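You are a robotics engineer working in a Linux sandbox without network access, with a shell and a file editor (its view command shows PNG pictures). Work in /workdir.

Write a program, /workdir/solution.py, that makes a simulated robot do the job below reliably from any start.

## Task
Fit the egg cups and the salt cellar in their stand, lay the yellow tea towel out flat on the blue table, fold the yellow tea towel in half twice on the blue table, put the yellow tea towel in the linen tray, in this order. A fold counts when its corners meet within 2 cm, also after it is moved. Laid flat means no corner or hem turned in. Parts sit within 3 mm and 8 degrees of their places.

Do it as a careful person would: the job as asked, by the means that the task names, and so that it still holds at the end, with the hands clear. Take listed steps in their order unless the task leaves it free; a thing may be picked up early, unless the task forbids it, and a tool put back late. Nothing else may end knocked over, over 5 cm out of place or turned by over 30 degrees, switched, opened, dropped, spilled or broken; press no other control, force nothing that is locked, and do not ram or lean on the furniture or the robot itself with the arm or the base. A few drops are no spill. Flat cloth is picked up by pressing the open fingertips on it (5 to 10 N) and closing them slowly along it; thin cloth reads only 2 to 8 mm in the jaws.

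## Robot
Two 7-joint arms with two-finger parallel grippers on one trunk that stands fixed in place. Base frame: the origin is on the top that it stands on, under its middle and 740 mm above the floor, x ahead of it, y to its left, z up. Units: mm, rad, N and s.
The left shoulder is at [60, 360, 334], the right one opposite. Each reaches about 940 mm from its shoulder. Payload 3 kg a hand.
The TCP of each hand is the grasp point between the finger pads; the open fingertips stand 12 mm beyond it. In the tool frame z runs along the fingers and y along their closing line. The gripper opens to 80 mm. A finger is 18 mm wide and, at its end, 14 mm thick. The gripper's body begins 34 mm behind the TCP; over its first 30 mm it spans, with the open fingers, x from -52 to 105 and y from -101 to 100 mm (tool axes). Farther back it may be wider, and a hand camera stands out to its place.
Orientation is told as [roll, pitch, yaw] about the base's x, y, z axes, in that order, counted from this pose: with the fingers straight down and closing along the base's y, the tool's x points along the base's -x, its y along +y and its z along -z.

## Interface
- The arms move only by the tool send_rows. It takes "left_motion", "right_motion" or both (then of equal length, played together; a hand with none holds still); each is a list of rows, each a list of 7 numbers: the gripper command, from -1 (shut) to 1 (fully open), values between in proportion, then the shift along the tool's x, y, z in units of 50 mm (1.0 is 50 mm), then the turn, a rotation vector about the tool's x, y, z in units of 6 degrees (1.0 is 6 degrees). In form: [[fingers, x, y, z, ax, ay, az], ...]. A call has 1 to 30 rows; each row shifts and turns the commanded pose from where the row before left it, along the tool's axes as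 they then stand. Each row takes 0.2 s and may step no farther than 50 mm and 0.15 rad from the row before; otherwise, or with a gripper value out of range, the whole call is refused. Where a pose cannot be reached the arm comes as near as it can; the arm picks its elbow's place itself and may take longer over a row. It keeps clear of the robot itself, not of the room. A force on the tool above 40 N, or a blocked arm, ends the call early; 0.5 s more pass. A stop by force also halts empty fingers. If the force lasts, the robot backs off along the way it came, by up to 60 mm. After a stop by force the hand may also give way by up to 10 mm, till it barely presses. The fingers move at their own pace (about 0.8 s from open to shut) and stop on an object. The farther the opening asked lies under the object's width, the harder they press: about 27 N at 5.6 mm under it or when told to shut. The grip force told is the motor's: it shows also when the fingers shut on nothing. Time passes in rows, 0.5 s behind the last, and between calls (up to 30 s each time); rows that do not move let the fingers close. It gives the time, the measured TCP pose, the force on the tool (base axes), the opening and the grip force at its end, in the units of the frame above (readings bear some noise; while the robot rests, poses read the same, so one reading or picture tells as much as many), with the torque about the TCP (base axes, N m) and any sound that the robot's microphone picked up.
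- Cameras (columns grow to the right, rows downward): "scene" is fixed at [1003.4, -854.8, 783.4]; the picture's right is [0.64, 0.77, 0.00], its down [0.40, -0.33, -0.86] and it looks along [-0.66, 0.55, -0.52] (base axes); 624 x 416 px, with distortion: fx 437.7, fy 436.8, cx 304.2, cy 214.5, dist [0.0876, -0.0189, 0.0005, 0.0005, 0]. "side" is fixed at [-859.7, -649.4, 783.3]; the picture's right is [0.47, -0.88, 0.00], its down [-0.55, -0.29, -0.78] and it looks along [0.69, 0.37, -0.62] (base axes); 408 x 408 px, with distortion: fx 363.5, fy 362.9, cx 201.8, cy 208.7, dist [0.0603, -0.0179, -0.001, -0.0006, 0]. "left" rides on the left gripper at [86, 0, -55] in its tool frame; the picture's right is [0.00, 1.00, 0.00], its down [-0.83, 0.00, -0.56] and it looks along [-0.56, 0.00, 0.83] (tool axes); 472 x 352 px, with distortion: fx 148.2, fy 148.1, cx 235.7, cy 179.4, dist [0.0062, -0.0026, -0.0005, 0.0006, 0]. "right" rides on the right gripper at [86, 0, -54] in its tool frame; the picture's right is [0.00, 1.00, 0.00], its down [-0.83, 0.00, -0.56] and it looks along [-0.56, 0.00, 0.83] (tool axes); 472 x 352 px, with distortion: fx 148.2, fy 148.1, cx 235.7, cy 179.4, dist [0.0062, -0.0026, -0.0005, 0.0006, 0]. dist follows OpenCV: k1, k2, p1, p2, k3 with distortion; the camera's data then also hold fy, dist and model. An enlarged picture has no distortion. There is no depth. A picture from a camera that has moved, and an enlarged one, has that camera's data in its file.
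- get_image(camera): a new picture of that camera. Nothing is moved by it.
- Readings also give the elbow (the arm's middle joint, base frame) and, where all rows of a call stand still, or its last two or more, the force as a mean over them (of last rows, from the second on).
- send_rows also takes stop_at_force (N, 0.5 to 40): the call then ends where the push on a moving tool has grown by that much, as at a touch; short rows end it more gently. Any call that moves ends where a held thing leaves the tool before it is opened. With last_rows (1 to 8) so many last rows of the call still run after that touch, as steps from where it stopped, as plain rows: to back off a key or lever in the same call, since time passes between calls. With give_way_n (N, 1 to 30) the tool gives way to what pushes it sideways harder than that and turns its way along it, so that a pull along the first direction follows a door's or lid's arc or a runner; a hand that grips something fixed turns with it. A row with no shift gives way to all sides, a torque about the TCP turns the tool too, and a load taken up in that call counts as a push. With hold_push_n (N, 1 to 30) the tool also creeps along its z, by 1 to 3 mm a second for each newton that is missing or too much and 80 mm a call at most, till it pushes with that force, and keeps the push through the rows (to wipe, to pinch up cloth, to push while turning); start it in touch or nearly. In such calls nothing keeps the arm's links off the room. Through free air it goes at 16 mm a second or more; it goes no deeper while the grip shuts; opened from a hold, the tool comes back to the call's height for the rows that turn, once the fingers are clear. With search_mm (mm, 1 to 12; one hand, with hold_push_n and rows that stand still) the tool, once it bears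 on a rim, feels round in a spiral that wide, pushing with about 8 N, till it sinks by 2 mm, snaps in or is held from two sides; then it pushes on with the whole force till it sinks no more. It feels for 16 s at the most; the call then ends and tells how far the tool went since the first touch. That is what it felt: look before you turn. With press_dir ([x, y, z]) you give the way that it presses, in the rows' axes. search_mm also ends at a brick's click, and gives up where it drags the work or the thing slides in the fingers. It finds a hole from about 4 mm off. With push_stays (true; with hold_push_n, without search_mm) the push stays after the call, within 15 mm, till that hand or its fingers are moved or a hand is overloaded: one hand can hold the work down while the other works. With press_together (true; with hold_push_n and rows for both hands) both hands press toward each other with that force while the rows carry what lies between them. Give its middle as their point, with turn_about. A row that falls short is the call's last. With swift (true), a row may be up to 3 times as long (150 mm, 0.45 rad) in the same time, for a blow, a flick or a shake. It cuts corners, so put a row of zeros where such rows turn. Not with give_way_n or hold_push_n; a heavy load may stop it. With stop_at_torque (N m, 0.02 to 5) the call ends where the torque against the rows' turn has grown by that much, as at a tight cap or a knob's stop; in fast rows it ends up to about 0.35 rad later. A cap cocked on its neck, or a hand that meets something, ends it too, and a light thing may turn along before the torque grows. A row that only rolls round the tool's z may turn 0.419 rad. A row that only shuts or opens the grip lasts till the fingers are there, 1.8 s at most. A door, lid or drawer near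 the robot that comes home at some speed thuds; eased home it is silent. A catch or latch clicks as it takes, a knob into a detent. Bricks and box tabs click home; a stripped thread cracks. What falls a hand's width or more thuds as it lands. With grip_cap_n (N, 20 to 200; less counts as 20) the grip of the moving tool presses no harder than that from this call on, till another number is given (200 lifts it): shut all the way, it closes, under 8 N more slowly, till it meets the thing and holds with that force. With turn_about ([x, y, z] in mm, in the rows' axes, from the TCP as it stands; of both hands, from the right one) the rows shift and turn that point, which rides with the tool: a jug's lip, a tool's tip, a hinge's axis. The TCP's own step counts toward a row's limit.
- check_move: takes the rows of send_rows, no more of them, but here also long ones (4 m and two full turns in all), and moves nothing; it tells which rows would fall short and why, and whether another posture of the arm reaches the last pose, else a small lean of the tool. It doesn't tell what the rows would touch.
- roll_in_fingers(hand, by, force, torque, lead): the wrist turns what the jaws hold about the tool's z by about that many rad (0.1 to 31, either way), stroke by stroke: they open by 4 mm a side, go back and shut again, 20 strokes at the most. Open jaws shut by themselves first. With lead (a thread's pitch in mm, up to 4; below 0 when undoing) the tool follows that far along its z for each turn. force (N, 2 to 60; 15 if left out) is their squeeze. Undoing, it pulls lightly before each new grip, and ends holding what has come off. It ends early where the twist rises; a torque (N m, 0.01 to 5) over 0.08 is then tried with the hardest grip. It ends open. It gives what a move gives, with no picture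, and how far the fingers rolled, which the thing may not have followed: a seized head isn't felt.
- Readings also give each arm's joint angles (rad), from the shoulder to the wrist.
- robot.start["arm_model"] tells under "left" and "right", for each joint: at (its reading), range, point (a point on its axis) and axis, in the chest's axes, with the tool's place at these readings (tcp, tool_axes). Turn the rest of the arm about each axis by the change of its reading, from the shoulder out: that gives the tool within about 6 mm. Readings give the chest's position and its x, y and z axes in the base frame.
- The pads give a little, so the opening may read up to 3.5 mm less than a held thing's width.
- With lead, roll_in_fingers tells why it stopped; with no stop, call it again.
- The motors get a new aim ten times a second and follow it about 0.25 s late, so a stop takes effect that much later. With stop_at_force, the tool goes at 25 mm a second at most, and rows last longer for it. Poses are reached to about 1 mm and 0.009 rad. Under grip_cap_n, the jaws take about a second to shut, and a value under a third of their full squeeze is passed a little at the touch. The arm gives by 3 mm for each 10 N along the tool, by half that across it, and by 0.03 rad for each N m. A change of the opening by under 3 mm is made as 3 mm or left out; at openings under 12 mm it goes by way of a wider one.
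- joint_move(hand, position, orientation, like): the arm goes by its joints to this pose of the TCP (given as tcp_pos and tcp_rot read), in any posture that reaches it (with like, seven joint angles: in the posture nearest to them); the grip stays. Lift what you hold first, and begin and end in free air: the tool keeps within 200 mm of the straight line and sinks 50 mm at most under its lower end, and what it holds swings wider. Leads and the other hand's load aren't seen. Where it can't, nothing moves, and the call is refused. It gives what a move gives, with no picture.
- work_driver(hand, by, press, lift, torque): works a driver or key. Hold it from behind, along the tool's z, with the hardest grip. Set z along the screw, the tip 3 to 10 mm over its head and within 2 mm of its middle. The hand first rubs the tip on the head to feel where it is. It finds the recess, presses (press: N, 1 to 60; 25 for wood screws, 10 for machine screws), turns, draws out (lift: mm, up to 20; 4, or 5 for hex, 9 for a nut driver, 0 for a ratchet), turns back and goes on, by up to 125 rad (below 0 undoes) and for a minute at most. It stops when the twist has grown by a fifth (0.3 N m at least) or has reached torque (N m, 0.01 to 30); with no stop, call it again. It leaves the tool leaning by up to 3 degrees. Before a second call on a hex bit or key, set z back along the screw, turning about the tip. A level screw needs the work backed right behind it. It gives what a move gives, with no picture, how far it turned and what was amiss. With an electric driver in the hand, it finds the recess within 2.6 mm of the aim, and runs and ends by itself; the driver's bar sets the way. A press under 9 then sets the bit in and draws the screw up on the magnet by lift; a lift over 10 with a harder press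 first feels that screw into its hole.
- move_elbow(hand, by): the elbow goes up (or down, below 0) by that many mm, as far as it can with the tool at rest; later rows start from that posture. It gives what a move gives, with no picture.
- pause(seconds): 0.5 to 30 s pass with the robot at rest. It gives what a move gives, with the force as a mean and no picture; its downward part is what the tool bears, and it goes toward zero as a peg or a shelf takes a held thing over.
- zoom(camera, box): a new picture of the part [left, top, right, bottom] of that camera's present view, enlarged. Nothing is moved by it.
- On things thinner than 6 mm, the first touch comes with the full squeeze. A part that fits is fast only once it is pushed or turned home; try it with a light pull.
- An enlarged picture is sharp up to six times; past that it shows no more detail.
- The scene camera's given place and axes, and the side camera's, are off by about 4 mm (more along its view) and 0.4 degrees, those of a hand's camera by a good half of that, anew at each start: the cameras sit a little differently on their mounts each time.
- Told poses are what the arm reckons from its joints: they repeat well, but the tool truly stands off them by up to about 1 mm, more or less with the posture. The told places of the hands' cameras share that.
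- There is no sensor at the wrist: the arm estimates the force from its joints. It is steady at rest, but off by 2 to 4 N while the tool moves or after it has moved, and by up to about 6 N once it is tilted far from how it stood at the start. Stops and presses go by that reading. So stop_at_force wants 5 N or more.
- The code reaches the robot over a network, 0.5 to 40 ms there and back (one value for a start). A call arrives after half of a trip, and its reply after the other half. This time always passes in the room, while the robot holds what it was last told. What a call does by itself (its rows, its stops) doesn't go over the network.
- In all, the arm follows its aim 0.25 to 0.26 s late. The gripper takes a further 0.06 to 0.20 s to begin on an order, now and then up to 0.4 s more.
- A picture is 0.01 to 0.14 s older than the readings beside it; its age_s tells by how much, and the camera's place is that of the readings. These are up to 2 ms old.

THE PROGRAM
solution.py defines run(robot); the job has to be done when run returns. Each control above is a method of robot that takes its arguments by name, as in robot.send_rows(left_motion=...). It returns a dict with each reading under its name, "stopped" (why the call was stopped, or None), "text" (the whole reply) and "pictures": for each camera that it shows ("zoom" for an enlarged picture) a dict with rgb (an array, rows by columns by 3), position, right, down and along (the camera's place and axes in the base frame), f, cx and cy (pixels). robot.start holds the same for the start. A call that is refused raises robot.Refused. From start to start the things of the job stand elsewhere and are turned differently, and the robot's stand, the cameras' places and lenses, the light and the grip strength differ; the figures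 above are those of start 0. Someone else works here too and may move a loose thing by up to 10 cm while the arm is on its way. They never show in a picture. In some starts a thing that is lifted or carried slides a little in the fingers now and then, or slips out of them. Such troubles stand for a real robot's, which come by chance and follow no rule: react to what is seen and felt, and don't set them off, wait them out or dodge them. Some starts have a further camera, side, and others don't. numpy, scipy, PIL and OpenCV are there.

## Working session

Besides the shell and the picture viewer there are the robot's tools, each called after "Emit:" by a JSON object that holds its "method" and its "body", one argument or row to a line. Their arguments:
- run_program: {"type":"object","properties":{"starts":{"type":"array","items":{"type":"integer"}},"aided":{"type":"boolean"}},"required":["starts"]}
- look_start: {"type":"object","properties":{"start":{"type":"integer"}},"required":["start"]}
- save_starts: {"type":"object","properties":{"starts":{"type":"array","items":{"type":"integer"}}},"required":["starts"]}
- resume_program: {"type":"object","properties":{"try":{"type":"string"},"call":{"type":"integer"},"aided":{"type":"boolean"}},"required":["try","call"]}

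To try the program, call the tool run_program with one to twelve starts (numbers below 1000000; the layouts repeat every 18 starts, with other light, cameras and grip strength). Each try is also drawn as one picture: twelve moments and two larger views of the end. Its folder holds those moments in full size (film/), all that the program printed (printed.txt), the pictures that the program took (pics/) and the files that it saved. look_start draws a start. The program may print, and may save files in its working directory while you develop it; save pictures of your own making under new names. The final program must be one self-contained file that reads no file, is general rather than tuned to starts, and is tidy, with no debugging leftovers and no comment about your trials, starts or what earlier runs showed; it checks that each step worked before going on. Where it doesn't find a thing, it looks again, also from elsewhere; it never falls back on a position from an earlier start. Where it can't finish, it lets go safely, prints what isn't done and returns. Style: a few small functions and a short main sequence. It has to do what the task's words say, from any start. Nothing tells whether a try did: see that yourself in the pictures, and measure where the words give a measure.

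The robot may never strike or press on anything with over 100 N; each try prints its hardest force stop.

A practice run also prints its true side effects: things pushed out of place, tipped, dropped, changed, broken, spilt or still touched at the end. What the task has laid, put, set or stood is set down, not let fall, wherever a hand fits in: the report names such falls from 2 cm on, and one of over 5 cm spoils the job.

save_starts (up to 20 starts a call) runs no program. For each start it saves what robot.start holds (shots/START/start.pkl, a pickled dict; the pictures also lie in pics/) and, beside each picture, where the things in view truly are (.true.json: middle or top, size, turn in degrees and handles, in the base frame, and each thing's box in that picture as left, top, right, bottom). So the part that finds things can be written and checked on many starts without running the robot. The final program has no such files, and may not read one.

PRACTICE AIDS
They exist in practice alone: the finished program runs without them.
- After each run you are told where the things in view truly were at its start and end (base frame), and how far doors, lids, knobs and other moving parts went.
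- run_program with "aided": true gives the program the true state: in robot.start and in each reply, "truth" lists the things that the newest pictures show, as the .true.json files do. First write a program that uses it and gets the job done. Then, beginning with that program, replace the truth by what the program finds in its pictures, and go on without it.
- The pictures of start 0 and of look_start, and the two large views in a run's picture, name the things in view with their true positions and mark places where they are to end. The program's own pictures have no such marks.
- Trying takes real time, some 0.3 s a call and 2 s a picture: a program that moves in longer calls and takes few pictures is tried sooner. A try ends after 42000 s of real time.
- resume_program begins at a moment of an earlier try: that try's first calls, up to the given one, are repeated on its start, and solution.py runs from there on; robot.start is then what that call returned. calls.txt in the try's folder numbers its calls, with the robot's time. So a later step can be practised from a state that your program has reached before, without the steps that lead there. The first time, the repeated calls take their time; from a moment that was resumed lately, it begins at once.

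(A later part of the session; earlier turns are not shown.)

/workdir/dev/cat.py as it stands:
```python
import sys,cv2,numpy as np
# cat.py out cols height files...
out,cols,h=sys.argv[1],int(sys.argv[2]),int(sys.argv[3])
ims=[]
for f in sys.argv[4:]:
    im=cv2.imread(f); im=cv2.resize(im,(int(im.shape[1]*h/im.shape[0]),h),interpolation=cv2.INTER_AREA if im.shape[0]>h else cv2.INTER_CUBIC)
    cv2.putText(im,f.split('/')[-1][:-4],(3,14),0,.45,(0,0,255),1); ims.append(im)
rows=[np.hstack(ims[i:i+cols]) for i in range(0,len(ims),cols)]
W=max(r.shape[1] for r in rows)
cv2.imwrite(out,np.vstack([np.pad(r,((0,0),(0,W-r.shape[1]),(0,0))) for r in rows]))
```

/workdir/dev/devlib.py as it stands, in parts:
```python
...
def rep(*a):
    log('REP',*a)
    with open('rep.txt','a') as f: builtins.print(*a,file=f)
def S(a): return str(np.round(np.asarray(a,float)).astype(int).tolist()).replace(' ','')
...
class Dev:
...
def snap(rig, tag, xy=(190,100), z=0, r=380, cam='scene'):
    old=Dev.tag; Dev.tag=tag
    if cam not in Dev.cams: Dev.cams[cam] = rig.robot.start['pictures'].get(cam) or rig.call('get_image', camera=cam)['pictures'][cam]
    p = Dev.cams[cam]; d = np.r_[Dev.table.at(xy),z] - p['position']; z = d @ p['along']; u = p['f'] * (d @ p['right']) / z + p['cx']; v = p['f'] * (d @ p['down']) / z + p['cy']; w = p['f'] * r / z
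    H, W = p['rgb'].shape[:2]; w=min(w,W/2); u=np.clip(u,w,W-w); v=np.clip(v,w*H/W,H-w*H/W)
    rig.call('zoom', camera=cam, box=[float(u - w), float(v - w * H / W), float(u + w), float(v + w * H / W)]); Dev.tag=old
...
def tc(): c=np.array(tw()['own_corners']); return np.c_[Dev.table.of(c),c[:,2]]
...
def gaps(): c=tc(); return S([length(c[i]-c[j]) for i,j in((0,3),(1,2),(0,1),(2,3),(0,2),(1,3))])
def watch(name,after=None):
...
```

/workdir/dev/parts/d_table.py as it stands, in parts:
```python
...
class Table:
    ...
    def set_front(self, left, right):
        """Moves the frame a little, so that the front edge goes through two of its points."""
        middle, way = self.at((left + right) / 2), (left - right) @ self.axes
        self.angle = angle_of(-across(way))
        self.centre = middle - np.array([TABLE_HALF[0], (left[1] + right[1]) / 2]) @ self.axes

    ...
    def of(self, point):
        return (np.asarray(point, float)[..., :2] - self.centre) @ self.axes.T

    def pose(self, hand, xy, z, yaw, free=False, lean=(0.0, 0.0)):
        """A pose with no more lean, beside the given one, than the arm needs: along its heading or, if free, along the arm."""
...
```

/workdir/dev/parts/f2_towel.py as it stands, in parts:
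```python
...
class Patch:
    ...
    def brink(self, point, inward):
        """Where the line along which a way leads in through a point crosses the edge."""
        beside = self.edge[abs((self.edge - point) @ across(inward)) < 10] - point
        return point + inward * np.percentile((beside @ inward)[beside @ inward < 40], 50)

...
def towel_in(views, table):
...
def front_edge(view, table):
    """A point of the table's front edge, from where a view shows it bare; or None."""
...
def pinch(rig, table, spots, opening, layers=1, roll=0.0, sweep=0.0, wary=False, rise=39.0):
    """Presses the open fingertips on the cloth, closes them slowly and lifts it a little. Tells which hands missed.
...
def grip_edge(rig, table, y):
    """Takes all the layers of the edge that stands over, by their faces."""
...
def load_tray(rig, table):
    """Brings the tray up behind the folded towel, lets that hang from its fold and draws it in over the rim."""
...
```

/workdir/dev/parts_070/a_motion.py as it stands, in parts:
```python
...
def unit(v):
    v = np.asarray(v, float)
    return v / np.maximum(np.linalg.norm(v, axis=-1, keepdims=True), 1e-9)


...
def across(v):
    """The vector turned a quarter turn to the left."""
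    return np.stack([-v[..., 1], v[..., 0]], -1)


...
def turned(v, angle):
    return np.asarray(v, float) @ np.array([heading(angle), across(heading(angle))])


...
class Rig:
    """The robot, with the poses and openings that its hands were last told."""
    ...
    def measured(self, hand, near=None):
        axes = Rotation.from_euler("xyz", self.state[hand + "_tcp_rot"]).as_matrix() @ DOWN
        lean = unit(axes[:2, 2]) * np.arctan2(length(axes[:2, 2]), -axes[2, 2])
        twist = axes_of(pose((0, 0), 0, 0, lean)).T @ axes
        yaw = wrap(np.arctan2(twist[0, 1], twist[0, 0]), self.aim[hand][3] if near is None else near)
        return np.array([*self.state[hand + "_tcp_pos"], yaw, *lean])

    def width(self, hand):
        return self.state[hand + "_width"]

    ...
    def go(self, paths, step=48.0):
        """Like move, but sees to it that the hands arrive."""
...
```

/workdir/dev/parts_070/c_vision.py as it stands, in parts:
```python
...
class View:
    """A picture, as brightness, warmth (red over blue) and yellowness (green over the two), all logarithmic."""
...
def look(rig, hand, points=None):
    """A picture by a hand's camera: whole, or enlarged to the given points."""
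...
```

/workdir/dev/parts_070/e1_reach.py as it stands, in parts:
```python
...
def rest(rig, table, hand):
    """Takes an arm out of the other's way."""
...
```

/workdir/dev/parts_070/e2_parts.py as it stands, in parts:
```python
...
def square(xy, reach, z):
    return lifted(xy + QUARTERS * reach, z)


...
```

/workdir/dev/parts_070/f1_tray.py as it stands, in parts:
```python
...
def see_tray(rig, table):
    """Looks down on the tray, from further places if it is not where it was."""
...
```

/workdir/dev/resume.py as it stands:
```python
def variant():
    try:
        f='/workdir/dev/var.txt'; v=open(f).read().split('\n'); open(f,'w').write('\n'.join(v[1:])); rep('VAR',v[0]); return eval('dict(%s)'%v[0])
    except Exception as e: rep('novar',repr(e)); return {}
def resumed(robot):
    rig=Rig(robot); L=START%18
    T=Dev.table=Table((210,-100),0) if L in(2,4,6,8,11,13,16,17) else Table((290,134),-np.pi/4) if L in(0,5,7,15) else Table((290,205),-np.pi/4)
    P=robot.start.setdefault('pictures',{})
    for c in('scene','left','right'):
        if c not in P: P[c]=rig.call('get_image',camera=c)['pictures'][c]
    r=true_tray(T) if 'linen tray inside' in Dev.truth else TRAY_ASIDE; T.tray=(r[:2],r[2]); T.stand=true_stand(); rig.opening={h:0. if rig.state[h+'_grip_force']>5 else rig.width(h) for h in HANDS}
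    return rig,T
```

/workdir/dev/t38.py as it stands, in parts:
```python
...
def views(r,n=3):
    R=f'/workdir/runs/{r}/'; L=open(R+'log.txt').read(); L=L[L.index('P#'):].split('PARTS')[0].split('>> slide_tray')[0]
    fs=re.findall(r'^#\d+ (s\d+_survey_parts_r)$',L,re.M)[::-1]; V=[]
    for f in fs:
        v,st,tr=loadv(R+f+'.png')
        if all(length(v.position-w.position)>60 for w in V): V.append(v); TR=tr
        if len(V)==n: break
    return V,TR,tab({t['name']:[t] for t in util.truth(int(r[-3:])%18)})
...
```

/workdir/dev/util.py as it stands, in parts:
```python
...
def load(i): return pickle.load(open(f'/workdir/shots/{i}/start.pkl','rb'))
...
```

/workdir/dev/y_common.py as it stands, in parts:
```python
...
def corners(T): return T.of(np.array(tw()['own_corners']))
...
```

```bash
cd /workdir/dev; cat devlib.py clothdev.py trace.py; cat e41.py e30.py; cat rp.sh
```

```text
# ======================= development only
import os, time, builtins, traceback, pickle
np.set_printoptions(precision=1, suppress=True, linewidth=200, formatter={'float': lambda v: '%.1f' % v, 'int': lambda v: '%d' % v})
def log(*a):
    with open('log.txt', 'a') as f: builtins.print(*a, file=f)
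def rep(*a):
    log('REP',*a)
    with open('rep.txt','a') as f: builtins.print(*a,file=f)
def S(a): return str(np.round(np.asarray(a,float)).astype(int).tolist()).replace(' ','')
try: START = int(os.getcwd().split('start')[-1])
except Exception: START = 0
VAR = START // 18
class Dev:
    truth = {}; n = 0; t0 = time.time(); k = 0; tag = ''; table = None; cams = {}
def note_truth(r):
    for name in {t['name'] for t in r.get('truth') or []}:
        Dev.truth[name] = [t for t in r['truth'] if t['name'] == name]
_call = Rig.call
def dev_call(self, name, **k):
    t = time.time(); r = _call(self, name, **k); note_truth(r); Dev.n += 1
    if name == 'check_move':
        if 'short' in r['text']: log('#%d' % Dev.n, 'check', r['text'][:260].replace('\n', ' | '))
    elif name in ('zoom','get_image'):
        p=next(iter(r['pictures'].values())) if name=='get_image' else r['pictures']['zoom']; Dev.k+=1; f='s%02d_%s_%s'%(Dev.k,Dev.tag,k['camera'][0])
        cv2.imwrite(f+'.png',np.ascontiguousarray(p['rgb'][:,:,::-1])); log('#%d'%Dev.n,f)
        pickle.dump(({a:b for a,b in p.items() if a!='rgb'},{a:b for a,b in self.state.items() if a not in('pictures','truth')},dict(Dev.truth)),open(f+'.pkl','wb'))
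    elif 'left_tcp_pos' in r:
        hs = [h for h in HANDS if h + '_motion' in k or k.get('hand') == h] or list(HANDS); T=Dev.table
        def P(h):
            m=self.measured(h); return np.r_[T.of(m),m[2],np.degrees(m[3]-T.angle),np.degrees(m[4:]@T.axes.T)] if T else np.r_[m[:3],np.degrees(m[3:])]
        log('#%d' % Dev.n, name[:9], 't', r['t'], *['%s %s F%s w%s/%s q%s e%s' % (h[0], P(h), S(r[h + '_wrist_force']), r[h + '_width'], r[h + '_grip_force'], str([round(float(v), 2) for v in r[h + '_joint angles']]).replace(' ', ''), S(r[h + '_elbow'])) for h in hs],
            (r['stopped'] or '')[:90], *[(a, r[a]) for a in r if name!='move_elbow' and any(w in a for w in('reach','short','sound','heard'))])
        if r['stopped'] and 'its limit' in r['stopped']: rep('!%s #%d'%(r['stopped'].split(' at ')[1][:5],Dev.n),Dev.tag)
    return r
Rig.call = dev_call
def snap(rig, tag, xy=(190,100), z=0, r=380, cam='scene'):
    old=Dev.tag; Dev.tag=tag
    if cam not in Dev.cams: Dev.cams[cam] = rig.robot.start['pictures'].get(cam) or rig.call('get_image', camera=cam)['pictures'][cam]
    p = Dev.cams[cam]; d = np.r_[Dev.table.at(xy),z] - p['position']; z = d @ p['along']; u = p['f'] * (d @ p['right']) / z + p['cx']; v = p['f'] * (d @ p['down']) / z + p['cy']; w = p['f'] * r / z
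    H, W = p['rgb'].shape[:2]; w=min(w,W/2); u=np.clip(u,w,W-w); v=np.clip(v,w*H/W,H-w*H/W)
    rig.call('zoom', camera=cam, box=[float(u - w), float(v - w * H / W), float(u + w), float(v + w * H / W)]); Dev.tag=old
def guarded(f):
    def run(robot):
        note_truth(robot.start)
        try: f(robot)
        except Exception as e:
            log(traceback.format_exc()); rep('EXC #%d'%Dev.n, repr(e)[:150], [x.name for x in traceback.extract_tb(e.__traceback__)][2:])
        log('REAL', int(time.time() - Dev.t0))
    return run
def true_table():
    t=Dev.truth['blue table'][0]; Dev.table=Table(t['top'][:2],wrap(np.radians(t['yaw'])+np.pi/2)); return Dev.table
def tw(): return Dev.truth['yellow tea towel'][0]
def tc(): c=np.array(tw()['own_corners']); return np.c_[Dev.table.of(c),c[:,2]]
def tell(tag,*more):
    if 'yellow tea towel' not in Dev.truth: return rep(tag,*more)
    c=tc(); rep(tag,'#%d'%Dev.n,tw()['lies_open'],'top',int(tw()['top_z']),S([length(c[i]-c[i-1]) for i in range(4)]),*more); log('corners',S(c))
def gaps(): c=tc(); return S([length(c[i]-c[j]) for i,j in((0,3),(1,2),(0,1),(2,3),(0,2),(1,3))])
def watch(name,after=None):
    f=globals()[name]
    def g(*a,**k):
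        old=Dev.tag; Dev.tag=name if name not in('survey','towel_on_table','pinch','stretch') else old; log('>>',name)
        try: r=f(*a,**k)
        finally: Dev.tag=old
        if after: after(r,*a,**k)
        return r
    globals()[name]=g
def true_tray(T):
    if 'linen tray inside' not in Dev.truth: return np.r_[T.tray]
    t=Dev.truth['linen tray inside'][0]; return np.r_[T.of(t['top']),wrap(np.radians(t["yaw"])-T.angle+np.pi/2,T.tray[1] if T.tray else 0.7,np.pi)]
def sizes(p): c=p.corners; return S([length(c[i]-c[i-1]) for i in range(4)])
def w_survey(p,rig,T,hands=HANDS,*a,**k):
    c=tc()
    if len(hands)<2: return
    if p.area>.8*TOWEL.prod():
        k=[np.argmin(length(c[:,:2]-x)) for x in p.corners]; log('corners',S(c))
        rep('F#%d'%Dev.n,'z'+S(c[k,2]),'off'+S(length(c[k,:2]-p.corners)),'tip'+S(length(p.tips-p.corners)),'m%d'%p.misfit(TOWEL),'FLAT'*bool(p.is_flat()))
    else: rep('sv#%d'%Dev.n,'A%.2f'%(p.area/TOWEL.prod()),*([sizes(p),'m%d'%min(p.misfit(TWICE_FOLDED),p.misfit(ONCE_FOLDED))] if 'fold' in Dev.tag or 'load' in Dev.tag else []))
watch('survey',w_survey)
watch('pinch',lambda r,rig,T,spots,*a,**k: rep('p'+Dev.tag.replace('pinch_','')[:3],*['%s%s/%d'%(h[0],rig.width(h),rig.state[h+'_grip_force']) if rig.width(h)>1.2 else h[0]+'X' for h in spots]))
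watch('stretch',lambda r,*a: rep('span',int(r)))
_pt=pinch_tip
def pinch_tip(rig,T,h,p,tip,*a):
    log('tip',S(tip)); rep('e%d a%d'%(length(tc()[:,:2]-tip).min(),np.degrees(p.angles[length(p.edge-tip).argmin()]))); return _pt(rig,T,h,p,tip,*a)
watch('pinch_tip'); watch('press_corners',lambda r,*a: r and rep('ramp')); watch('lay_out',lambda r,rig,T,i: rep('in' if i else 'out'))
watch('see_tray',lambda r,rig,T: log('tray',S(np.r_[T.tray]*[1,1,57.3]),'err',F1((np.r_[T.tray]-true_tray(T))*[1,1,57.3])))
watch('slide_tray',lambda r,rig,T,*a: rep('tray #%d'%Dev.n,S(true_tray(T)*[1,1,57.3])))
watch('check_cameras',lambda r,rig,T: rep('cam',*[F1(rig.camera_error[h]) for h in HANDS]))
def w_pm(rig,T,p):
    c=tc()[:,:2]; m=[(c[i]+c[i-1])/2 for i in range(4)]; log('mid err',F1(nearest(np.array(m),p.near)-p.near),F1(nearest(np.array(m),p.far)-p.far)); return _pm(rig,T,p)
_pm=pinch_middle; pinch_middle=w_pm
def close_ups(rig,T,tag):
    old=Dev.tag; Dev.tag=tag; c=tc()
    m=c.mean(0)[:2]; h=min(HANDS,key=lambda h: length(T.of(rig.aim[h])-m))
    if rig.aim[h][2]>200: look(rig,h,square(T.at(m),50,8))
    Dev.tag=old
_fo=fold_once
def fold_once(rig,T,p):
    try: return _fo(rig,T,p)
    finally: rep('FOLD1',S(sorted(eval(gaps()))[:2])); log(S(tc()))
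watch('load_tray',lambda r,rig,T: (snap(rig,'loaded',T.tray[0],0,220),0))
for n in 'fetch_towel hold_corners hold_long_edge pinch_corners pinch_middle take_right_edge hang_over_edge grip_edge fold_once fold_again drop_towel'.split(): watch(n)
watch('flatten',lambda r,rig,*a: snap(rig,'flat'))
_ft=find_table
def find_table(rig): Dev.table=_ft(rig); return Dev.table
_c2=Rig.call
def traced(self,name,**k):
    r=_c2(self,name,**k)
    if getattr(Dev,'trace',0) and name=='send_rows': log('   C',S(tc()))
    return r
Rig.call=traced
def print(*a): rep('P#%d'%Dev.n,*a)
_fs=fill_stand
def fill_stand(rig,T):
    try: _fs(rig,T)
    except Trouble as e: rep('PARTS FAILED'); T.stand=true_stand(); rest(rig,T,'left')
SURVEYS=7
def stack(): c=tc(); c=c[np.argsort(c[:,2])]; return 'G%d x%s y%s z%s'%(max(eval(gaps())),S(c[:,0]-c[0,0]),S(c[:,1]-c[0,1]),S(c[:,2]))
_fo2=fold_once
def fold_once(rig,T,p):
    Dev.trace=1
    try: return _fo2(rig,T,p)
    except Trouble: Dev.trace=0; raise
_fa2=fold_again
def fold_again(rig,T,p):
    try: p=_fa2(rig,T,p)
    except Trouble: Dev.trace=0; raise
    finally: rep('F2',stack())
    close_ups(rig,T,'corner')
    return p
watch('load_tray',lambda *a: (setattr(Dev,'trace',0),rep('LD',stack())))
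class Enough(BaseException): pass
_c3=Rig.call
def capped(self,name,**k):
    if Dev.n==CAP: rep('CAP'); Dev.n+=1; raise KeyError('cap')
    return _c3(self,name,**k)
Rig.call=capped; CAP=950
ROUNDS=4
watch('towel_in_tray',lambda r,rig,T: rep('intray',len(r),int((inside(r,*T.tray,TRAY_HALF)<4).sum()) if len(r) else 0))
watch('empty_tray'); watch('check_tray',lambda r,rig,T: (close_ups(rig,T,'corner'),rep('CHECK',gaps())))
_run=run
@guarded
def run(robot):
    _run(robot); rig=Rig(robot); snap(rig,'end',Dev.table.tray[0],0,220); tell('END',gaps(),'t',int(Dev.time))
_dc=Rig.call
def dc(self,name,**k):
    r=_dc(self,name,**k); Dev.time=r.get('t',getattr(Dev,'time',0)); return r
Rig.call=dc
#!/bin/bash
# rp.sh run exclude-regex : compact reports
for s in $(ls -d /workdir/runs/$1_start* | sort -V); do echo "== ${s##*start}: $(grep -vE "${2:-^ZZZ}" $s/rep.txt | sed -E "s/Looking again, because //; s/Beginning again with the towel, because //; s/pinch pinch_/p_/; s/pinch fetch_towel/p_fetch/; s/'g', //g; s/ True stand/ /" | cut -c1-${3:-150} | tr '\n' ';')"; done
```

```bash
cd /workdir/dev; cat parts/d_table.py; sed -n '/#38[0-9] /,$p' ../runs/072_start115/log.txt | cut -c1-210 | head -90
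```

```text
# ---------------------------------------------------------------- the table

TABLE_HALF = np.array([375.0, 625.0])
TRAY_HALF = np.array([162.5, 117.5])
TABLE = Box(TABLE_HALF, (-25.0, 0.0), False)
TRAY = Box(TRAY_HALF, (12.0, 30.0), True)
STAND = Box((66.0, 66.0), (0.0, 16.0), True)


def tip_drop(p):
    """How far the fingertips stand under the TCP."""
    return 12 * np.cos(length(p[..., 4:])) + 9 * np.sin(abs(dot(p[..., 4:], heading(p[..., 3]))[..., 0]))


def strain(hand, poses):
    """By how much poses leave the arm too folded, too stretched, or with its elbow far behind the shoulder."""
    along = axes_of(poses)[..., 2]
    flange = poses[..., :3] - HAND * along - SHOULDER[hand]
    wrist = flange - WRIST * unit(flange - dot(flange, along) * along)
    span = length(wrist)
    bend = np.arccos(np.clip((span ** 2 + 327 ** 2 - 393 ** 2) / (654 * span), -1, 1))
    elbow = 327 * np.cos(np.arctan2(wrist[..., 2], length(wrist[..., :2])) + bend)
    return np.maximum(0, np.maximum(236 - span, span - 675)) + np.maximum(0, -110 - elbow)


class Table:
    """The blue table, with a frame of its own: x toward its front edge, y along it to the left."""

    def __init__(self, centre, angle):
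        self.centre, self.angle = np.asarray(centre, float), angle
        self.obstacles = MAST_BALLS
        self.tray = self.stand = None
        self.eased = 0.0

    @property
    def axes(self):
        return np.array([heading(self.angle), across(heading(self.angle))])

    def set_front(self, left, right):
        """Moves the frame a little, so that the front edge goes through two of its points."""
        middle, way = self.at((left + right) / 2), (left - right) @ self.axes
        self.angle = angle_of(-across(way))
        self.centre = middle - np.array([TABLE_HALF[0], (left[1] + right[1]) / 2]) @ self.axes

    def at(self, xy):
        return self.centre + np.asarray(xy, float) @ self.axes

    def of(self, point):
        return (np.asarray(point, float)[..., :2] - self.centre) @ self.axes.T

    def pose(self, hand, xy, z, yaw, free=False, lean=(0.0, 0.0)):
        """A pose with no more lean, beside the given one, than the arm needs: along its heading or, if free, along the arm."""
        xy = self.at(xy)
        yaw = wrist_yaw(hand, xy, yaw + self.angle)
        leans = np.arange(-0.62 - min(z, 200) / 500, 0.36 + min(z, 400) / 450, 0.02).round(2)
        leans = np.r_[0.0, leans]
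        poses = np.tile(pose(xy, z, yaw), (len(leans), 1))
        poses[:, 4:] = leans[:, None] * heading(bearing(hand, xy) if free else yaw) + np.asarray(lean) @ self.axes
        crowding = np.maximum(0, 8 - gap(hand_balls(poses[:, :3], axes_of(poses)), self.obstacles))
        return poses[np.argmin(strain(hand, poses) + 3 * crowding + 10 * abs(leans))]

    def pair(self, centre, span, z, turn=0.0):
        """Poses of the hands face to face: side by side, or after a quarter turn with the left one nearer."""
        way = heading(np.pi / 2 + turn) * span / 2
        poses = {h: self.pose(h, centre + SIDE[h] * way, z, turn - SIDE[h] * np.pi / 2, z > 100) for h in HANDS}
        return {h: p if span > 260 or p[4:].any() else np.r_[p[:4], 0.08 * heading(p[3])] for h, p in poses.items()}


def find_table(rig):
    """The table, on which both arms stand, and the tray on it."""
    views = [View(picture, rig.state, name if name in HANDS else None) for name, picture in rig.robot.start["pictures"].items()]
    centre, angle, _ = TABLE.find(views, lambda grid, angle: np.minimum(
        *[inside(SHOULDER[h][:2], grid, angle, TABLE_HALF) for h in HANDS]) > 20)
    table = Table(centre, angle)
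    centre, angle, _ = TRAY.find(views, lambda grid, _: inside(table.of(grid), 0, 0, TABLE_HALF) > 100)
    table.tray = table.of(centre), wrap(angle - table.angle, 0, np.pi)
    return table


def follow(rig, pairs, step=48.0):
    rig.go({h: [pair[h] for pair in pairs] for h in pairs[0]}, step)


def lift(rig, table, hands, z, step=48.0):
    """Takes hands straight up, if they are lower than that."""
    low = [h for h in hands if rig.aim[h][2] < z - 1]
    poses = {h: table.pose(h, table.of(rig.aim[h]), z, rig.aim[h][3] - table.angle) for h in low}
    if low:
        rig.go({h: [np.r_[p[:3], rig.aim[h][3], p[4:]]] for h, p in poses.items()}, step)


def swing(rig, hand, goal, radius, z):
    """Takes a hand to a pose on an arc round its own foot."""
    start = rig.aim[hand]
    first, last = bearing(hand, start), bearing(hand, goal)
    shares = np.linspace(0, 1, int(abs(last - first) / 0.45) + 2)[1:-1]
    lean = np.clip((z - 450) / 550, 0, 0.55)
    arc = [pose(SHOULDER[hand][:2] + heading(b) * radius, z, start[3] + (goal[3] - start[3]) * k, heading(b) * lean)
           for k, b in zip(shares, first + (last - first) * shares)]
    rig.go({hand: arc + [goal]})
    rig.raise_elbows([hand])


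def top_view(views, points):
    """The colours at a grid of points, each from the views that look down on it most steeply, less the table's."""
    total, weights = 0.0, 1e-12
    for view in views:
        colour, seen = view.sample(points)
        if seen.sum() > 50:
            bare = seen & (colour[..., 1] < np.percentile(colour[seen, 1], 15) + 0.1)
            weight = seen * unit(view.position - points)[..., 2] ** 12
            total, weights = total + weight[..., None] * (colour - np.median(colour[bare], axis=0)), weights + weight
    return (total / np.atleast_3d(weights) + np.zeros(points.shape)).astype(np.float32), weights > 1e-9


def disc(radius):
    return cv2.getStructuringElement(cv2.MORPH_ELLIPSE, (2 * radius + 1, 2 * radius + 1))


def main_part(mask, weights):
    """The connected part of a mask that has the most weight, with its holes filled."""
    labels, count = ndimage.label(mask)
    if not count:
        return mask > 0
    return ndimage.binary_fill_holes(labels == 1 + np.argmax(ndimage.sum(weights, labels, range(1, count + 1))))
```

```bash
cd /workdir/dev; ls ../runs/072_start115 | head -40; cat ../runs/072_start115/rep.txt | cut -c1-170; sed -n '/>> take_right_edge/,$p' ../runs/072_start115/log.txt | tail -62 | sed -E 's/ q\[[^]]*\] e\[[^]]*\]//g' | cut -c1-190
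```

```text
calls.txt
film
film.png
log.txt
pics
printed.txt
rep.txt
s01__s.pkl
s01__s.png
s02__l.pkl
s02__l.png
s03__r.pkl
s03__r.png
s04__l.pkl
s04__l.png
s05__r.pkl
s05__r.png
s06_twice_folded_l.pkl
s06_twice_folded_l.png
s07_twice_folded_r.pkl
s07_twice_folded_r.png
s08_see_tray_l.pkl
s08_see_tray_l.png
s09_see_tray_l.pkl
s09_see_tray_l.png
s10_twice_folded_l.pkl
s10_twice_folded_l.png
s11_twice_folded_r.pkl
s11_twice_folded_r.png
s12_fol_s.pkl
s12_fol_s.png
s13_fol_s.pkl
s13_fol_s.png
s14_lhang_s.pkl
s14_lhang_s.png
s15_fol_s.pkl
s15_fol_s.png
s16_fol_s.pkl
s16_fol_s.png
s17_loaded_s.pkl
ptak l1.7/31
pin G357 x[396,399,404,401] y[-154,200,195,-156] z[-15,-17,-9,-7]
F [4,-2,-2] [-2,2,2]
grips 1.7 3.0 G346 x[392,399,404,394] y[-141,200,195,-141] z[34,-17,-9,38]
sv#34 A0.21 [181,211,181,204] m3
F2 G14 x[400,397,403,402] y[206,210,206,211] z[-6,-19,-13,-12] [181,211,181,204]
tray #48 [6,90,90]
sv#52 A0.21 [181,212,180,205] m3
F2 G14 x[400,397,403,402] y[206,210,206,211] z[-6,-19,-13,-12] [181,212,180,205]
ptak l3.3/13
pin G15 x[400,399,405,403] y[204,209,204,209] z[-7,-21,-15,-13]
F [5,-4,-1] [-5,3,2]
grips 3.3 7.3 G22 x[403,395,401,404] y[201,199,198,202] z[-4,-25,-20,-15]
fol G34 x[403,407,411,402] y[183,151,170,175] z[116,104,108,103] [4,-2,0] [-4,3,1]
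fol G34 x[477,444,457,471] y[-34,-32,-42,-26] z[110,101,105,94] [0,-5,-1] [4,2,1]
hang G36 x[478,444,457,471] y[-34,-32,-43,-27] z[110,101,105,94]
fol G20 x[319,315,317,329] y[-27,-39,-40,-25] z[6,1,5,3] [-1,-6,-3] [5,3,1]
fol G23 x[90,80,85,97] y[-29,-41,-41,-26] z[14,6,7,6] [-4,-8,-2] [7,6,2]
LD G23 x[94,88,92,104] y[-28,-42,-41,-25] z[12,6,11,6]
END G23 x[94,88,92,104] y[-28,-42,-41,-25] z[12,6,11,6]
#53 joint_mov t 658.0 r [-29.6 -850.4 460.2 240.0 -0.1 0.2] F[0,2,0] w15.8/0.1 
#54 send_rows t 661.7 l [190.5 27.9 199.1 0.0 -0.2 -0.1] F[2,-2,-2] w19.8/0.0 
>> pinch
>> pinch
#55 send_rows t 662.9 l [190.3 27.6 99.5 2.8 -0.1 -0.0] F[3,-2,0] w41.9/0.0 
#56 send_rows t 664.0 l [190.2 28.1 43.4 2.6 -0.6 5.2] F[2,-3,0] w41.9/0.0 
#57 send_rows t 665.6 l [189.8 28.4 18.2 2.5 -0.5 5.1] F[3,-3,0] w41.9/0.2 
#58 send_rows t 666.9 l [189.6 28.1 17.0 2.5 -0.5 5.1] F[3,-3,0] w41.9/0.0 
#59 send_rows t 668.2 l [189.9 28.4 15.6 2.5 -0.5 5.1] F[2,-2,3] w41.9/0.0 
#60 send_rows t 669.6 l [189.9 28.4 15.5 2.5 -0.4 5.0] F[1,-1,6] w41.6/0.0 
#61 send_rows t 672.2 l [190.0 49.5 18.0 2.5 -0.2 5.4] F[-1,-5,9] w9.2/31.0 
#62 send_rows t 673.0 l [189.5 50.5 21.0 2.8 -0.3 5.6] F[1,-2,9] w6.9/23.6 
#63 send_rows t 673.9 l [187.9 49.7 33.1 2.6 -0.5 5.3] F[3,-2,-2] w3.3/13.0 
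REP ptak l3.3/13
REP pin G15 x[400,399,405,403] y[204,209,204,209] z[-7,-21,-15,-13]
>> grip_edge
>> grip_edge
>> travel
#64 joint_mov t 680.0 r [385.2 50.1 127.4 -269.9 -45.8 0.1] F[-1,0,1] w15.8/0.0 
#65 send_rows t 681.4 r [418.6 49.4 51.8 90.1 -46.1 -0.2] F[-2,1,2] w79.9/0.1 
#66 send_rows t 683.4 r [365.9 49.5 -1.5 90.1 -46.0 -0.1] F[0,0,2] w79.9/0.1 
#67 send_rows t 685.7 r [356.5 49.5 45.1 90.1 -46.1 -0.2] F[-2,0,1] w79.9/0.1 
#68 send_rows t 687.6 r [379.2 49.4 20.4 89.7 -46.2 0.1] F[-3,2,1] w10.2/3.1 
#69 send_rows t 688.6 r [378.7 49.3 20.6 89.8 -45.8 0.3] F[-5,3,2] w7.3/21.0 
REP F [5,-4,-1] [-5,3,2]
REP grips 3.3 7.3 G22 x[403,395,401,404] y[201,199,198,202] z[-4,-25,-20,-15]
>> follow
#70 send_rows t 690.7 l [172.0 119.7 224.8 0.8 11.1 0.3] F[4,-2,0] w3.3/12.8 r [356.5 119.9 225.0 90.1 -26.9 -19.4] F[-4,3,1] w7.3/20.2 
#71 s12_fol_s
REP fol G34 x[403,407,411,402] y[183,151,170,175] z[116,104,108,103] [4,-2,0] [-4,3,1]
>> hang_over_edge
>> hang_over_edge
>> follow
#72 send_rows t 695.1 l [429.3 199.7 223.2 -90.1 8.5 -9.2] F[0,-5,-1] w3.3/12.6 r [431.0 16.7 225.0 0.1 -25.8 28.9] F[4,2,1] w5.3/30.9 
#73 s13_fol_s
REP fol G34 x[477,444,457,471] y[-34,-32,-42,-26] z[110,101,105,94] [0,-5,-1] [4,2,1]
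#74 s14_lhang_s
REP hang G36 x[478,444,457,471] y[-34,-32,-43,-27] z[110,101,105,94]
>> follow
#75 send_rows t 698.8 l [188.9 199.3 58.9 -90.0 -0.3 -11.4] F[-1,-6,-3] w3.3/12.3 r [191.4 17.3 60.7 0.1 -13.4 15.5] F[5,3,1] w5.6/31.6 
#76 s15_fol_s
REP fol G20 x[319,315,317,329] y[-27,-39,-40,-25] z[6,1,5,3] [-1,-6,-3] [5,3,1]
>> follow
#77 send_rows t 702.6 l [-55.9 199.5 34.2 -90.3 -0.3 -11.6] F[-2,-7,-2] w3.3/12.2 r [-52.3 19.2 36.6 -0.3 -10.9 13.2] F[6,5,1] w5.9/30.5 
#78 send_rows t 703.4 l [-55.0 199.5 33.6 -90.3 -0.6 -11.6] F[-4,-8,-2] w3.3/12.7 r [-55.1 16.7 34.3 -0.5 -11.6 12.9] F[7,6,2] w6.3/30.6 
#79 s16_fol_s
REP fol G23 x[90,80,85,97] y[-29,-41,-41,-26] z[14,6,7,6] [-4,-8,-2] [7,6,2]
#80 send_rows t 705.4 l [-55.0 198.3 32.4 -90.7 -0.8 -11.9] F[2,-2,-2] w30.4/0.1 r [-53.3 19.5 36.2 -0.6 -11.6 13.5] F[0,1,0] w63.7/0.1 
#81 send_rows t 707.5 l [-54.6 202.0 135.5 -90.3 -0.3 -11.3] F[4,-3,-2] w30.4/0.0 r [-56.4 12.9 131.2 -0.4 -11.8 12.0] F[-1,-1,-1] w63.7/0.1 
#82 s17_loaded_s
#83 s18_loaded_s
REP LD G23 x[94,88,92,104] y[-28,-42,-41,-25] z[12,6,11,6]
>> travel
#84 joint_mov t 712.6 r [720.2 -491.3 311.1 -54.8 7.4 12.5] F[1,1,1] w63.7/0.0 
#85 joint_mov t 717.4 r [-29.7 -849.9 459.7 -120.1 -0.1 0.1] F[-1,-1,-2] w63.7/0.1 
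>> see_tray
>> travel
#86 joint_mov t 719.2 l [120.2 94.4 350.0 -90.1 0.1 -0.0] F[3,-1,-2] w30.4/0.1 
#87 s19_see_tray_l
tray [11,95,90] err [5.3,4.5,-0.3]
REP END G23 x[94,88,92,104] y[-28,-42,-41,-25] z[12,6,11,6]
REAL 354
```

```bash
cd /workdir/dev; cat mon.sh; ./mon.sh 3 420 ../runs/072_start115/s11_twice_folded_r.png ../runs/072_start115/s12_fol_s.png ../runs/072_start115/s14_lhang_s.png; sed -n '385,395p' ../runs/072_start115/calls.txt | cut -c1-120
```

```text
#!/bin/bash
# mon.sh cols height files... : montage, or a blank picture
rm -f /workdir/dev/v.png; c=$1; h=$2; shift 2; F=$(ls "$@" 2>/dev/null); [ -n "$F" ] && python3 /workdir/dev/cat.py /workdir/dev/v.png $c $h $F
385 642.4 s joint_move
386 642.4 s zoom
387 648.8 s joint_move
388 651.1 s send_rows
389 651.2 s zoom
390 651.2 s zoom
391 658.0 s joint_move
392 661.7 s send_rows
393 662.9 s send_rows
394 664.0 s send_rows
395 665.6 s send_rows
```

View /workdir/dev/v.png

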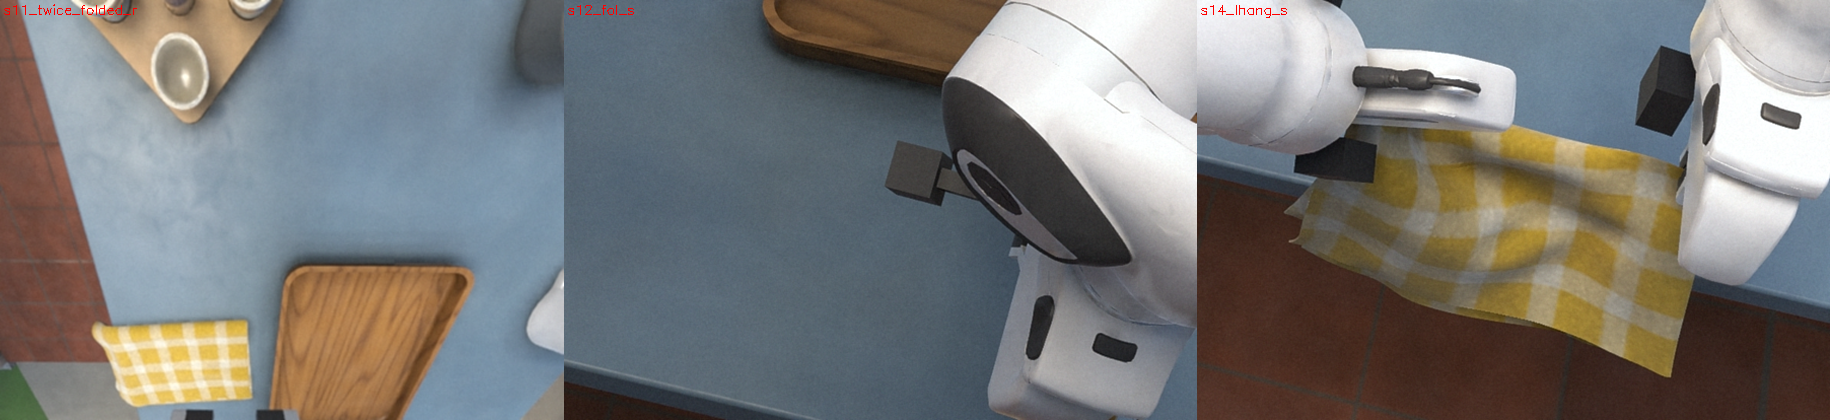

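```bash
cd /workdir/dev; cat > e46.py <<'EOF'
def stack(): c=tc(); return 'G%d x%s y%s z%s'%(max(eval(gaps())),S(c[:,0]),S(c[:,1]),S(c[:,2]))
def print(*a): rep('P#%d'%Dev.n,*a)
V={}
def take_right_edge(rig, table, patch, layers, inset):
    far, near = patch.corners[2:]
    along = unit(far - near)
    point = patch.brink(near + V.get('a',22) * along, across(along)) + V.get('c',9) * across(along)
    rig.go({"left": [table.pose("left", point, 200, 0.0)]})
    pinch(rig, table, {"left": (point, across(along))}, V.get('o',42.), layers, roll=V.get('roll',.09), sweep=V.get('sw',-1.), rise=V.get('rise',17.))
    look(rig,'left',square(rig.aim['left'][:2],55,10)); snap(rig,'pin',table.of(rig.aim['left']),20,90)
    grip_edge(rig, table, far[1] + V.get('ri',22))
    rep('grips',rig.width('left'),rig.width('right'),stack())
    return patch
watch('hang_over_edge',lambda r,rig,*a: (snap(rig,'lhang',(430,100),130,200),rep('hang',stack(),rig.width('left'),rig.width('right'))))
def slide_tray(*a): pass
ONCE_FOLDED, TWICE_FOLDED = np.array([219.0, 357.0]), np.array([205.0, 182.0])
def twice_folded(rig,T):
    D='/workdir/runs/072_start115/'; views=[]
    for f,h in (('s10_twice_folded_l','left'),('s11_twice_folded_r','right')):
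        p,st,_=pickle.load(open(D+f+'.pkl','rb')); p['rgb']=cv2.imread(D+f+'.png')[:,:,::-1].copy(); v=View(p,st,h); views.append(v)
        m=Rig.__new__(Rig); m.state=st; v.position[:2]-=turned(rig.camera_error[h],m.measured(h,0.)[3])
    pts=[front_edge(v,T) for v in views]
    if all(p is not None for p in pts): T.set_front(*pts)
    p=towel_in(views,T); rep('patch',S(p.corners)); return p
@guarded
def run(robot):
    V.update(variant())
    rig,T=resumed(robot); rig.camera_error=dict(left=np.array([-4.2,.1]),right=np.array([1.7,1.]))
    T.tray=(np.array([6.,90.]),np.pi/2)
    load_tray(rig,T); snap(rig,'loaded',T.tray[0],0,220); rep('LD',stack())
    rest(rig,T,'right'); see_tray(rig,T)
EOF
grep -n "def look" -A14 parts/c_vision.py; grep -n "class View" -A22 parts/c_vision.py
printf 'o=62.,c=19,ri=35\no=32.,c=4,ri=16\n' > var.txt; ./build.sh cupdev.py clothdev.py resume.py e46.py
```

```text
59:def look(rig, hand, points=None):
60-    """A picture by a hand's camera: whole, or enlarged to the given points."""
61-    if points is None:
62-        return View(rig.call("get_image", camera=hand)["pictures"][hand], rig.state, hand)
63-    lens, tool = rig.robot.start["pictures"][hand], rig.measured(hand)
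64-    local = ((points - tool[:3]) @ axes_of(tool) - CAMERA_PLACE) @ CAMERA_AXES.T
65-    pixels = local[:, :2] / np.maximum(local[:, 2:], 1.0) * lens["f"] + [lens["cx"], lens["cy"]]
66-    return zoomed(rig, hand, pixels, np.array(lens["rgb"].shape[1::-1]))
67-
68-
69-def fixed_views(rig, points):
70-    """Pictures by the cameras that are fixed in the room, enlarged to the given points."""
71-    views = []
72-    for camera in set(rig.robot.start["pictures"]) - set(HANDS):
73-        lens = View(rig.robot.start["pictures"][camera], rig.state)
9:class View:
10-    """A picture, as brightness, warmth (red over blue) and yellowness (green over the two), all logarithmic."""
11-
12-    def __init__(self, picture, state, hand=None):
13-        self.position = np.array(picture["position"], float)
14-        self.axes = np.array([picture[key] for key in ("right", "down", "along")], float)
15-        self.matrix = np.array([picture["f"], picture.get("fy", picture["f"]), picture["cx"], picture["cy"]])
16-        self.dist = np.array(picture.get("dist", np.zeros(5)), float)
17-        red, green, blue = np.moveaxis(np.log(picture["rgb"] + np.float32(6)), -1, 0)
18-        self.colour = np.dstack([(red + green + blue) / 3, red - blue, 2 * green - red - blue]).astype(np.float32)
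19-        self.size = np.array(red.shape[::-1])
20-        self.nearness = self.hiding(state, hand)
21-
22-    def pixels(self, points):
23-        local = (np.asarray(points, float) - self.position) @ self.axes.T
24-        flat = local[..., :2] / np.maximum(local[..., 2:], 1e-3)
25-        r2 = np.minimum(dot(flat, flat), 6.0)
26-        return flat * (1 + self.dist[0] * r2 + self.dist[1] * r2 ** 2) * self.matrix[:2] + self.matrix[2:]
27-
28-    def hiding(self, state, hand):
29-        """For each pixel, one over the distance of the arm or the mast that it shows."""
30-        balls = [arm_balls(h, state[h + "_joint angles"])[:-len(HAND_BALLS) - 2 if h == hand else None] for h in HANDS]
31-        balls = np.vstack(balls + [MAST_BALLS] + [foot_balls(h) for h in HANDS])
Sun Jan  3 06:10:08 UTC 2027
```

Emit:
{"method": "resume_program", "body": {
  "try": "072_start115",
  "call": 391,
  "aided": true
}}

```text
start 115: the program ran to its end; ended at 717 s after 35 calls; force stops 0; side effects: none; picture: runs/073_start115/film.png
truly, at the start (base frame, mm): egg cup stand middle [238.0, -251.0, 8.0], turned -89.0 degrees; banded egg cup middle [-16.0, -155.0, 26.0], turned 48.0 degrees; banded egg cup middle [132.0, -134.0, 26.0], turned 50.0 degrees; banded egg cup middle [337.0, -92.0, 26.0], turned -60.0 degrees; banded egg cup middle [78.0, -209.0, 26.0], turned -65.0 degrees; blue salt cellar middle [414.0, -118.0, 35.0], turned 86.0 degrees; yellow tea towel middle [-417.0, -422.0, 23.0], its own corners [[-261.0, -449.0, 1.0], [-377.0, -443.0, 1.0], [-454.0, -329.0, 24.0], [-500.0, -543.0, 1.0]], 25% lying open; linen tray inside top [625.0, 361.0, 5.0], turned -117.0 degrees
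truly, at the end (base frame, mm): egg cup stand middle [241.0, -248.0, 8.0], turned -89.0 degrees; banded egg cup middle [279.0, -207.0, 34.0], turned 3.0 degrees; banded egg cup middle [202.0, -289.0, 34.0], turned 171.0 degrees; banded egg cup middle [281.0, -288.0, 34.0], turned -150.0 degrees; banded egg cup middle [199.0, -208.0, 34.0], turned -50.0 degrees; blue salt cellar middle [241.0, -248.0, 43.0], turned 116.0 degrees; yellow tea towel middle [345.0, 195.0, 10.0], its own corners [[314.0, 64.0, 13.0], [297.0, 53.0, 6.0], [299.0, 51.0, 12.0], [318.0, 55.0, 8.0]], 26% lying open; blue table top [290.0, 134.0, 0.0], turned -135.0 degrees; linen tray inside top [357.0, 194.0, 5.0], turned -45.0 degrees; linen tray middle [357.0, 194.0, 15.0], turned 135.0 degrees
```

Emit:
{"method": "resume_program", "body": {
  "try": "072_start115",
  "call": 391,
  "aided": true
}}

```text
start 115: the program ran to its end; ended at 700 s after 24 calls; force stops 0; side effects: drying towel is still touched; picture: runs/074_start115/film.png
truly, at the start (base frame, mm): egg cup stand middle [238.0, -251.0, 8.0], turned -89.0 degrees; banded egg cup middle [-16.0, -155.0, 26.0], turned 48.0 degrees; banded egg cup middle [132.0, -134.0, 26.0], turned 50.0 degrees; banded egg cup middle [337.0, -92.0, 26.0], turned -60.0 degrees; banded egg cup middle [78.0, -209.0, 26.0], turned -65.0 degrees; blue salt cellar middle [414.0, -118.0, 35.0], turned 86.0 degrees; yellow tea towel middle [-417.0, -422.0, 23.0], its own corners [[-261.0, -449.0, 1.0], [-377.0, -443.0, 1.0], [-454.0, -329.0, 24.0], [-500.0, -543.0, 1.0]], 25% lying open; linen tray inside top [625.0, 361.0, 5.0], turned -117.0 degrees
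truly, at the end (base frame, mm): egg cup stand middle [241.0, -248.0, 8.0], turned -89.0 degrees; banded egg cup middle [279.0, -207.0, 34.0], turned 3.0 degrees; banded egg cup middle [202.0, -289.0, 34.0], turned 171.0 degrees; banded egg cup middle [281.0, -288.0, 34.0], turned -150.0 degrees; banded egg cup middle [199.0, -208.0, 34.0], turned -50.0 degrees; blue salt cellar middle [241.0, -248.0, 43.0], turned 116.0 degrees; yellow tea towel middle [610.0, -160.0, 111.0], its own corners [[577.0, -217.0, 107.0], [589.0, -170.0, 80.0], [573.0, -187.0, 87.0], [583.0, -204.0, 83.0]], 8% lying open; blue table top [290.0, 134.0, 0.0], turned -135.0 degrees; linen tray inside top [357.0, 194.0, 5.0], turned -45.0 degrees
```

```bash
cd /workdir/dev; for r in 073 074; do cat ../runs/${r}_start115/rep.txt | cut -c1-170; grep -E '^#([5-9]|1[0-1]) ' ../runs/${r}_start115/log.txt | sed -E 's/ q\[[^]]*\] e\[[^]]*\]//g' | cut -c1-120; done; ls ../runs/073_start115/*.png | xargs -n1 basename | tr '\n' ' '; R=../runs; ./mon.sh 4 380 $R/073_start115/s0[2-4]*.png $R/073_start115/s05*.png $R/074_start115/s0[2-5]*.png
```

```text
VAR o=62.,c=19,ri=35
patch [[159,198],[370,208],[374,28],[169,18]]
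ploa l3.6/31
grips 3.6 4.6 G30 x[406,393,407,405] y[196,193,194,199] z[-5,-32,-19,-18]
hang G64 x[472,416,434,458] y[-32,-11,-40,-38] z[120,100,111,105] 3.6 4.6
LD G21 x[67,63,66,76] y[-32,-52,-52,-36] z[13,6,12,8]
#5 send_rows t 663.1 l [190.7 37.4 99.3 2.7 -0.3 0.1] F[4,-3,0] w62.0/0.0 
#6 send_rows t 664.3 l [190.8 37.7 43.3 2.7 -0.4 5.1] F[1,-1,0] w62.0/0.0 
#7 send_rows t 665.8 l [190.9 37.4 18.0 2.7 -0.4 5.1] F[2,-2,0] w62.0/0.1 
#8 send_rows t 667.1 l [190.8 37.6 16.9 2.7 -0.4 5.1] F[1,-2,-1] w62.0/0.1 
#9 send_rows t 668.5 l [190.7 37.6 16.3 2.7 -0.3 4.9] F[0,-1,2] w62.0/0.0 
#10 send_rows t 669.6 l [190.7 37.7 16.2 2.6 -0.2 4.7] F[0,0,5] w61.7/0.1 
#11 send_rows t 671.8 l [190.0 68.6 16.6 3.0 -0.5 5.2] F[0,-5,6] w7.3/26.6 
VAR o=32.,c=4,ri=16
patch [[159,198],[370,208],[374,28],[169,18]]
ploa lX
grips 0.0 6.3 G37 x[411,382,399,400] y[201,193,197,201] z[-13,-35,-32,-29]
EXC #24 Trouble('the towel slipped out of the fingers') ['g', 'load_tray', 'g', 'g', 'hang_over_edge', 'check_hold']
#5 send_rows t 662.7 l [190.7 22.2 99.8 3.2 -0.2 -0.2] F[3,-3,-1] w32.0/0.1 
#6 send_rows t 663.8 l [191.3 22.5 43.5 2.8 -0.4 5.0] F[2,-3,1] w32.0/0.1 
#7 send_rows t 665.4 l [191.3 22.7 18.3 2.8 -0.4 4.9] F[3,-2,0] w32.0/0.1 
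#8 send_rows t 666.7 l [191.4 22.9 17.2 2.8 -0.4 5.0] F[3,-2,2] w32.0/0.4 
#9 send_rows t 668.1 l [191.6 22.9 16.8 2.8 -0.4 5.0] F[3,-2,3] w32.0/0.0 
#10 send_rows t 669.0 l [191.6 22.8 16.5 2.8 -0.4 5.1] F[3,-1,4] w32.0/0.5 
#11 send_rows t 671.2 l [191.4 38.9 18.5 2.9 -0.3 5.0] F[1,-5,6] w3.3/3.3 
film.png s01__s.png s02__l.png s03__r.png s04_load_tray_l.png s05_pin_s.png s06_lhang_s.png s07_loaded_s.png s08_loaded_s.png s09_see_tray_l.png 
```

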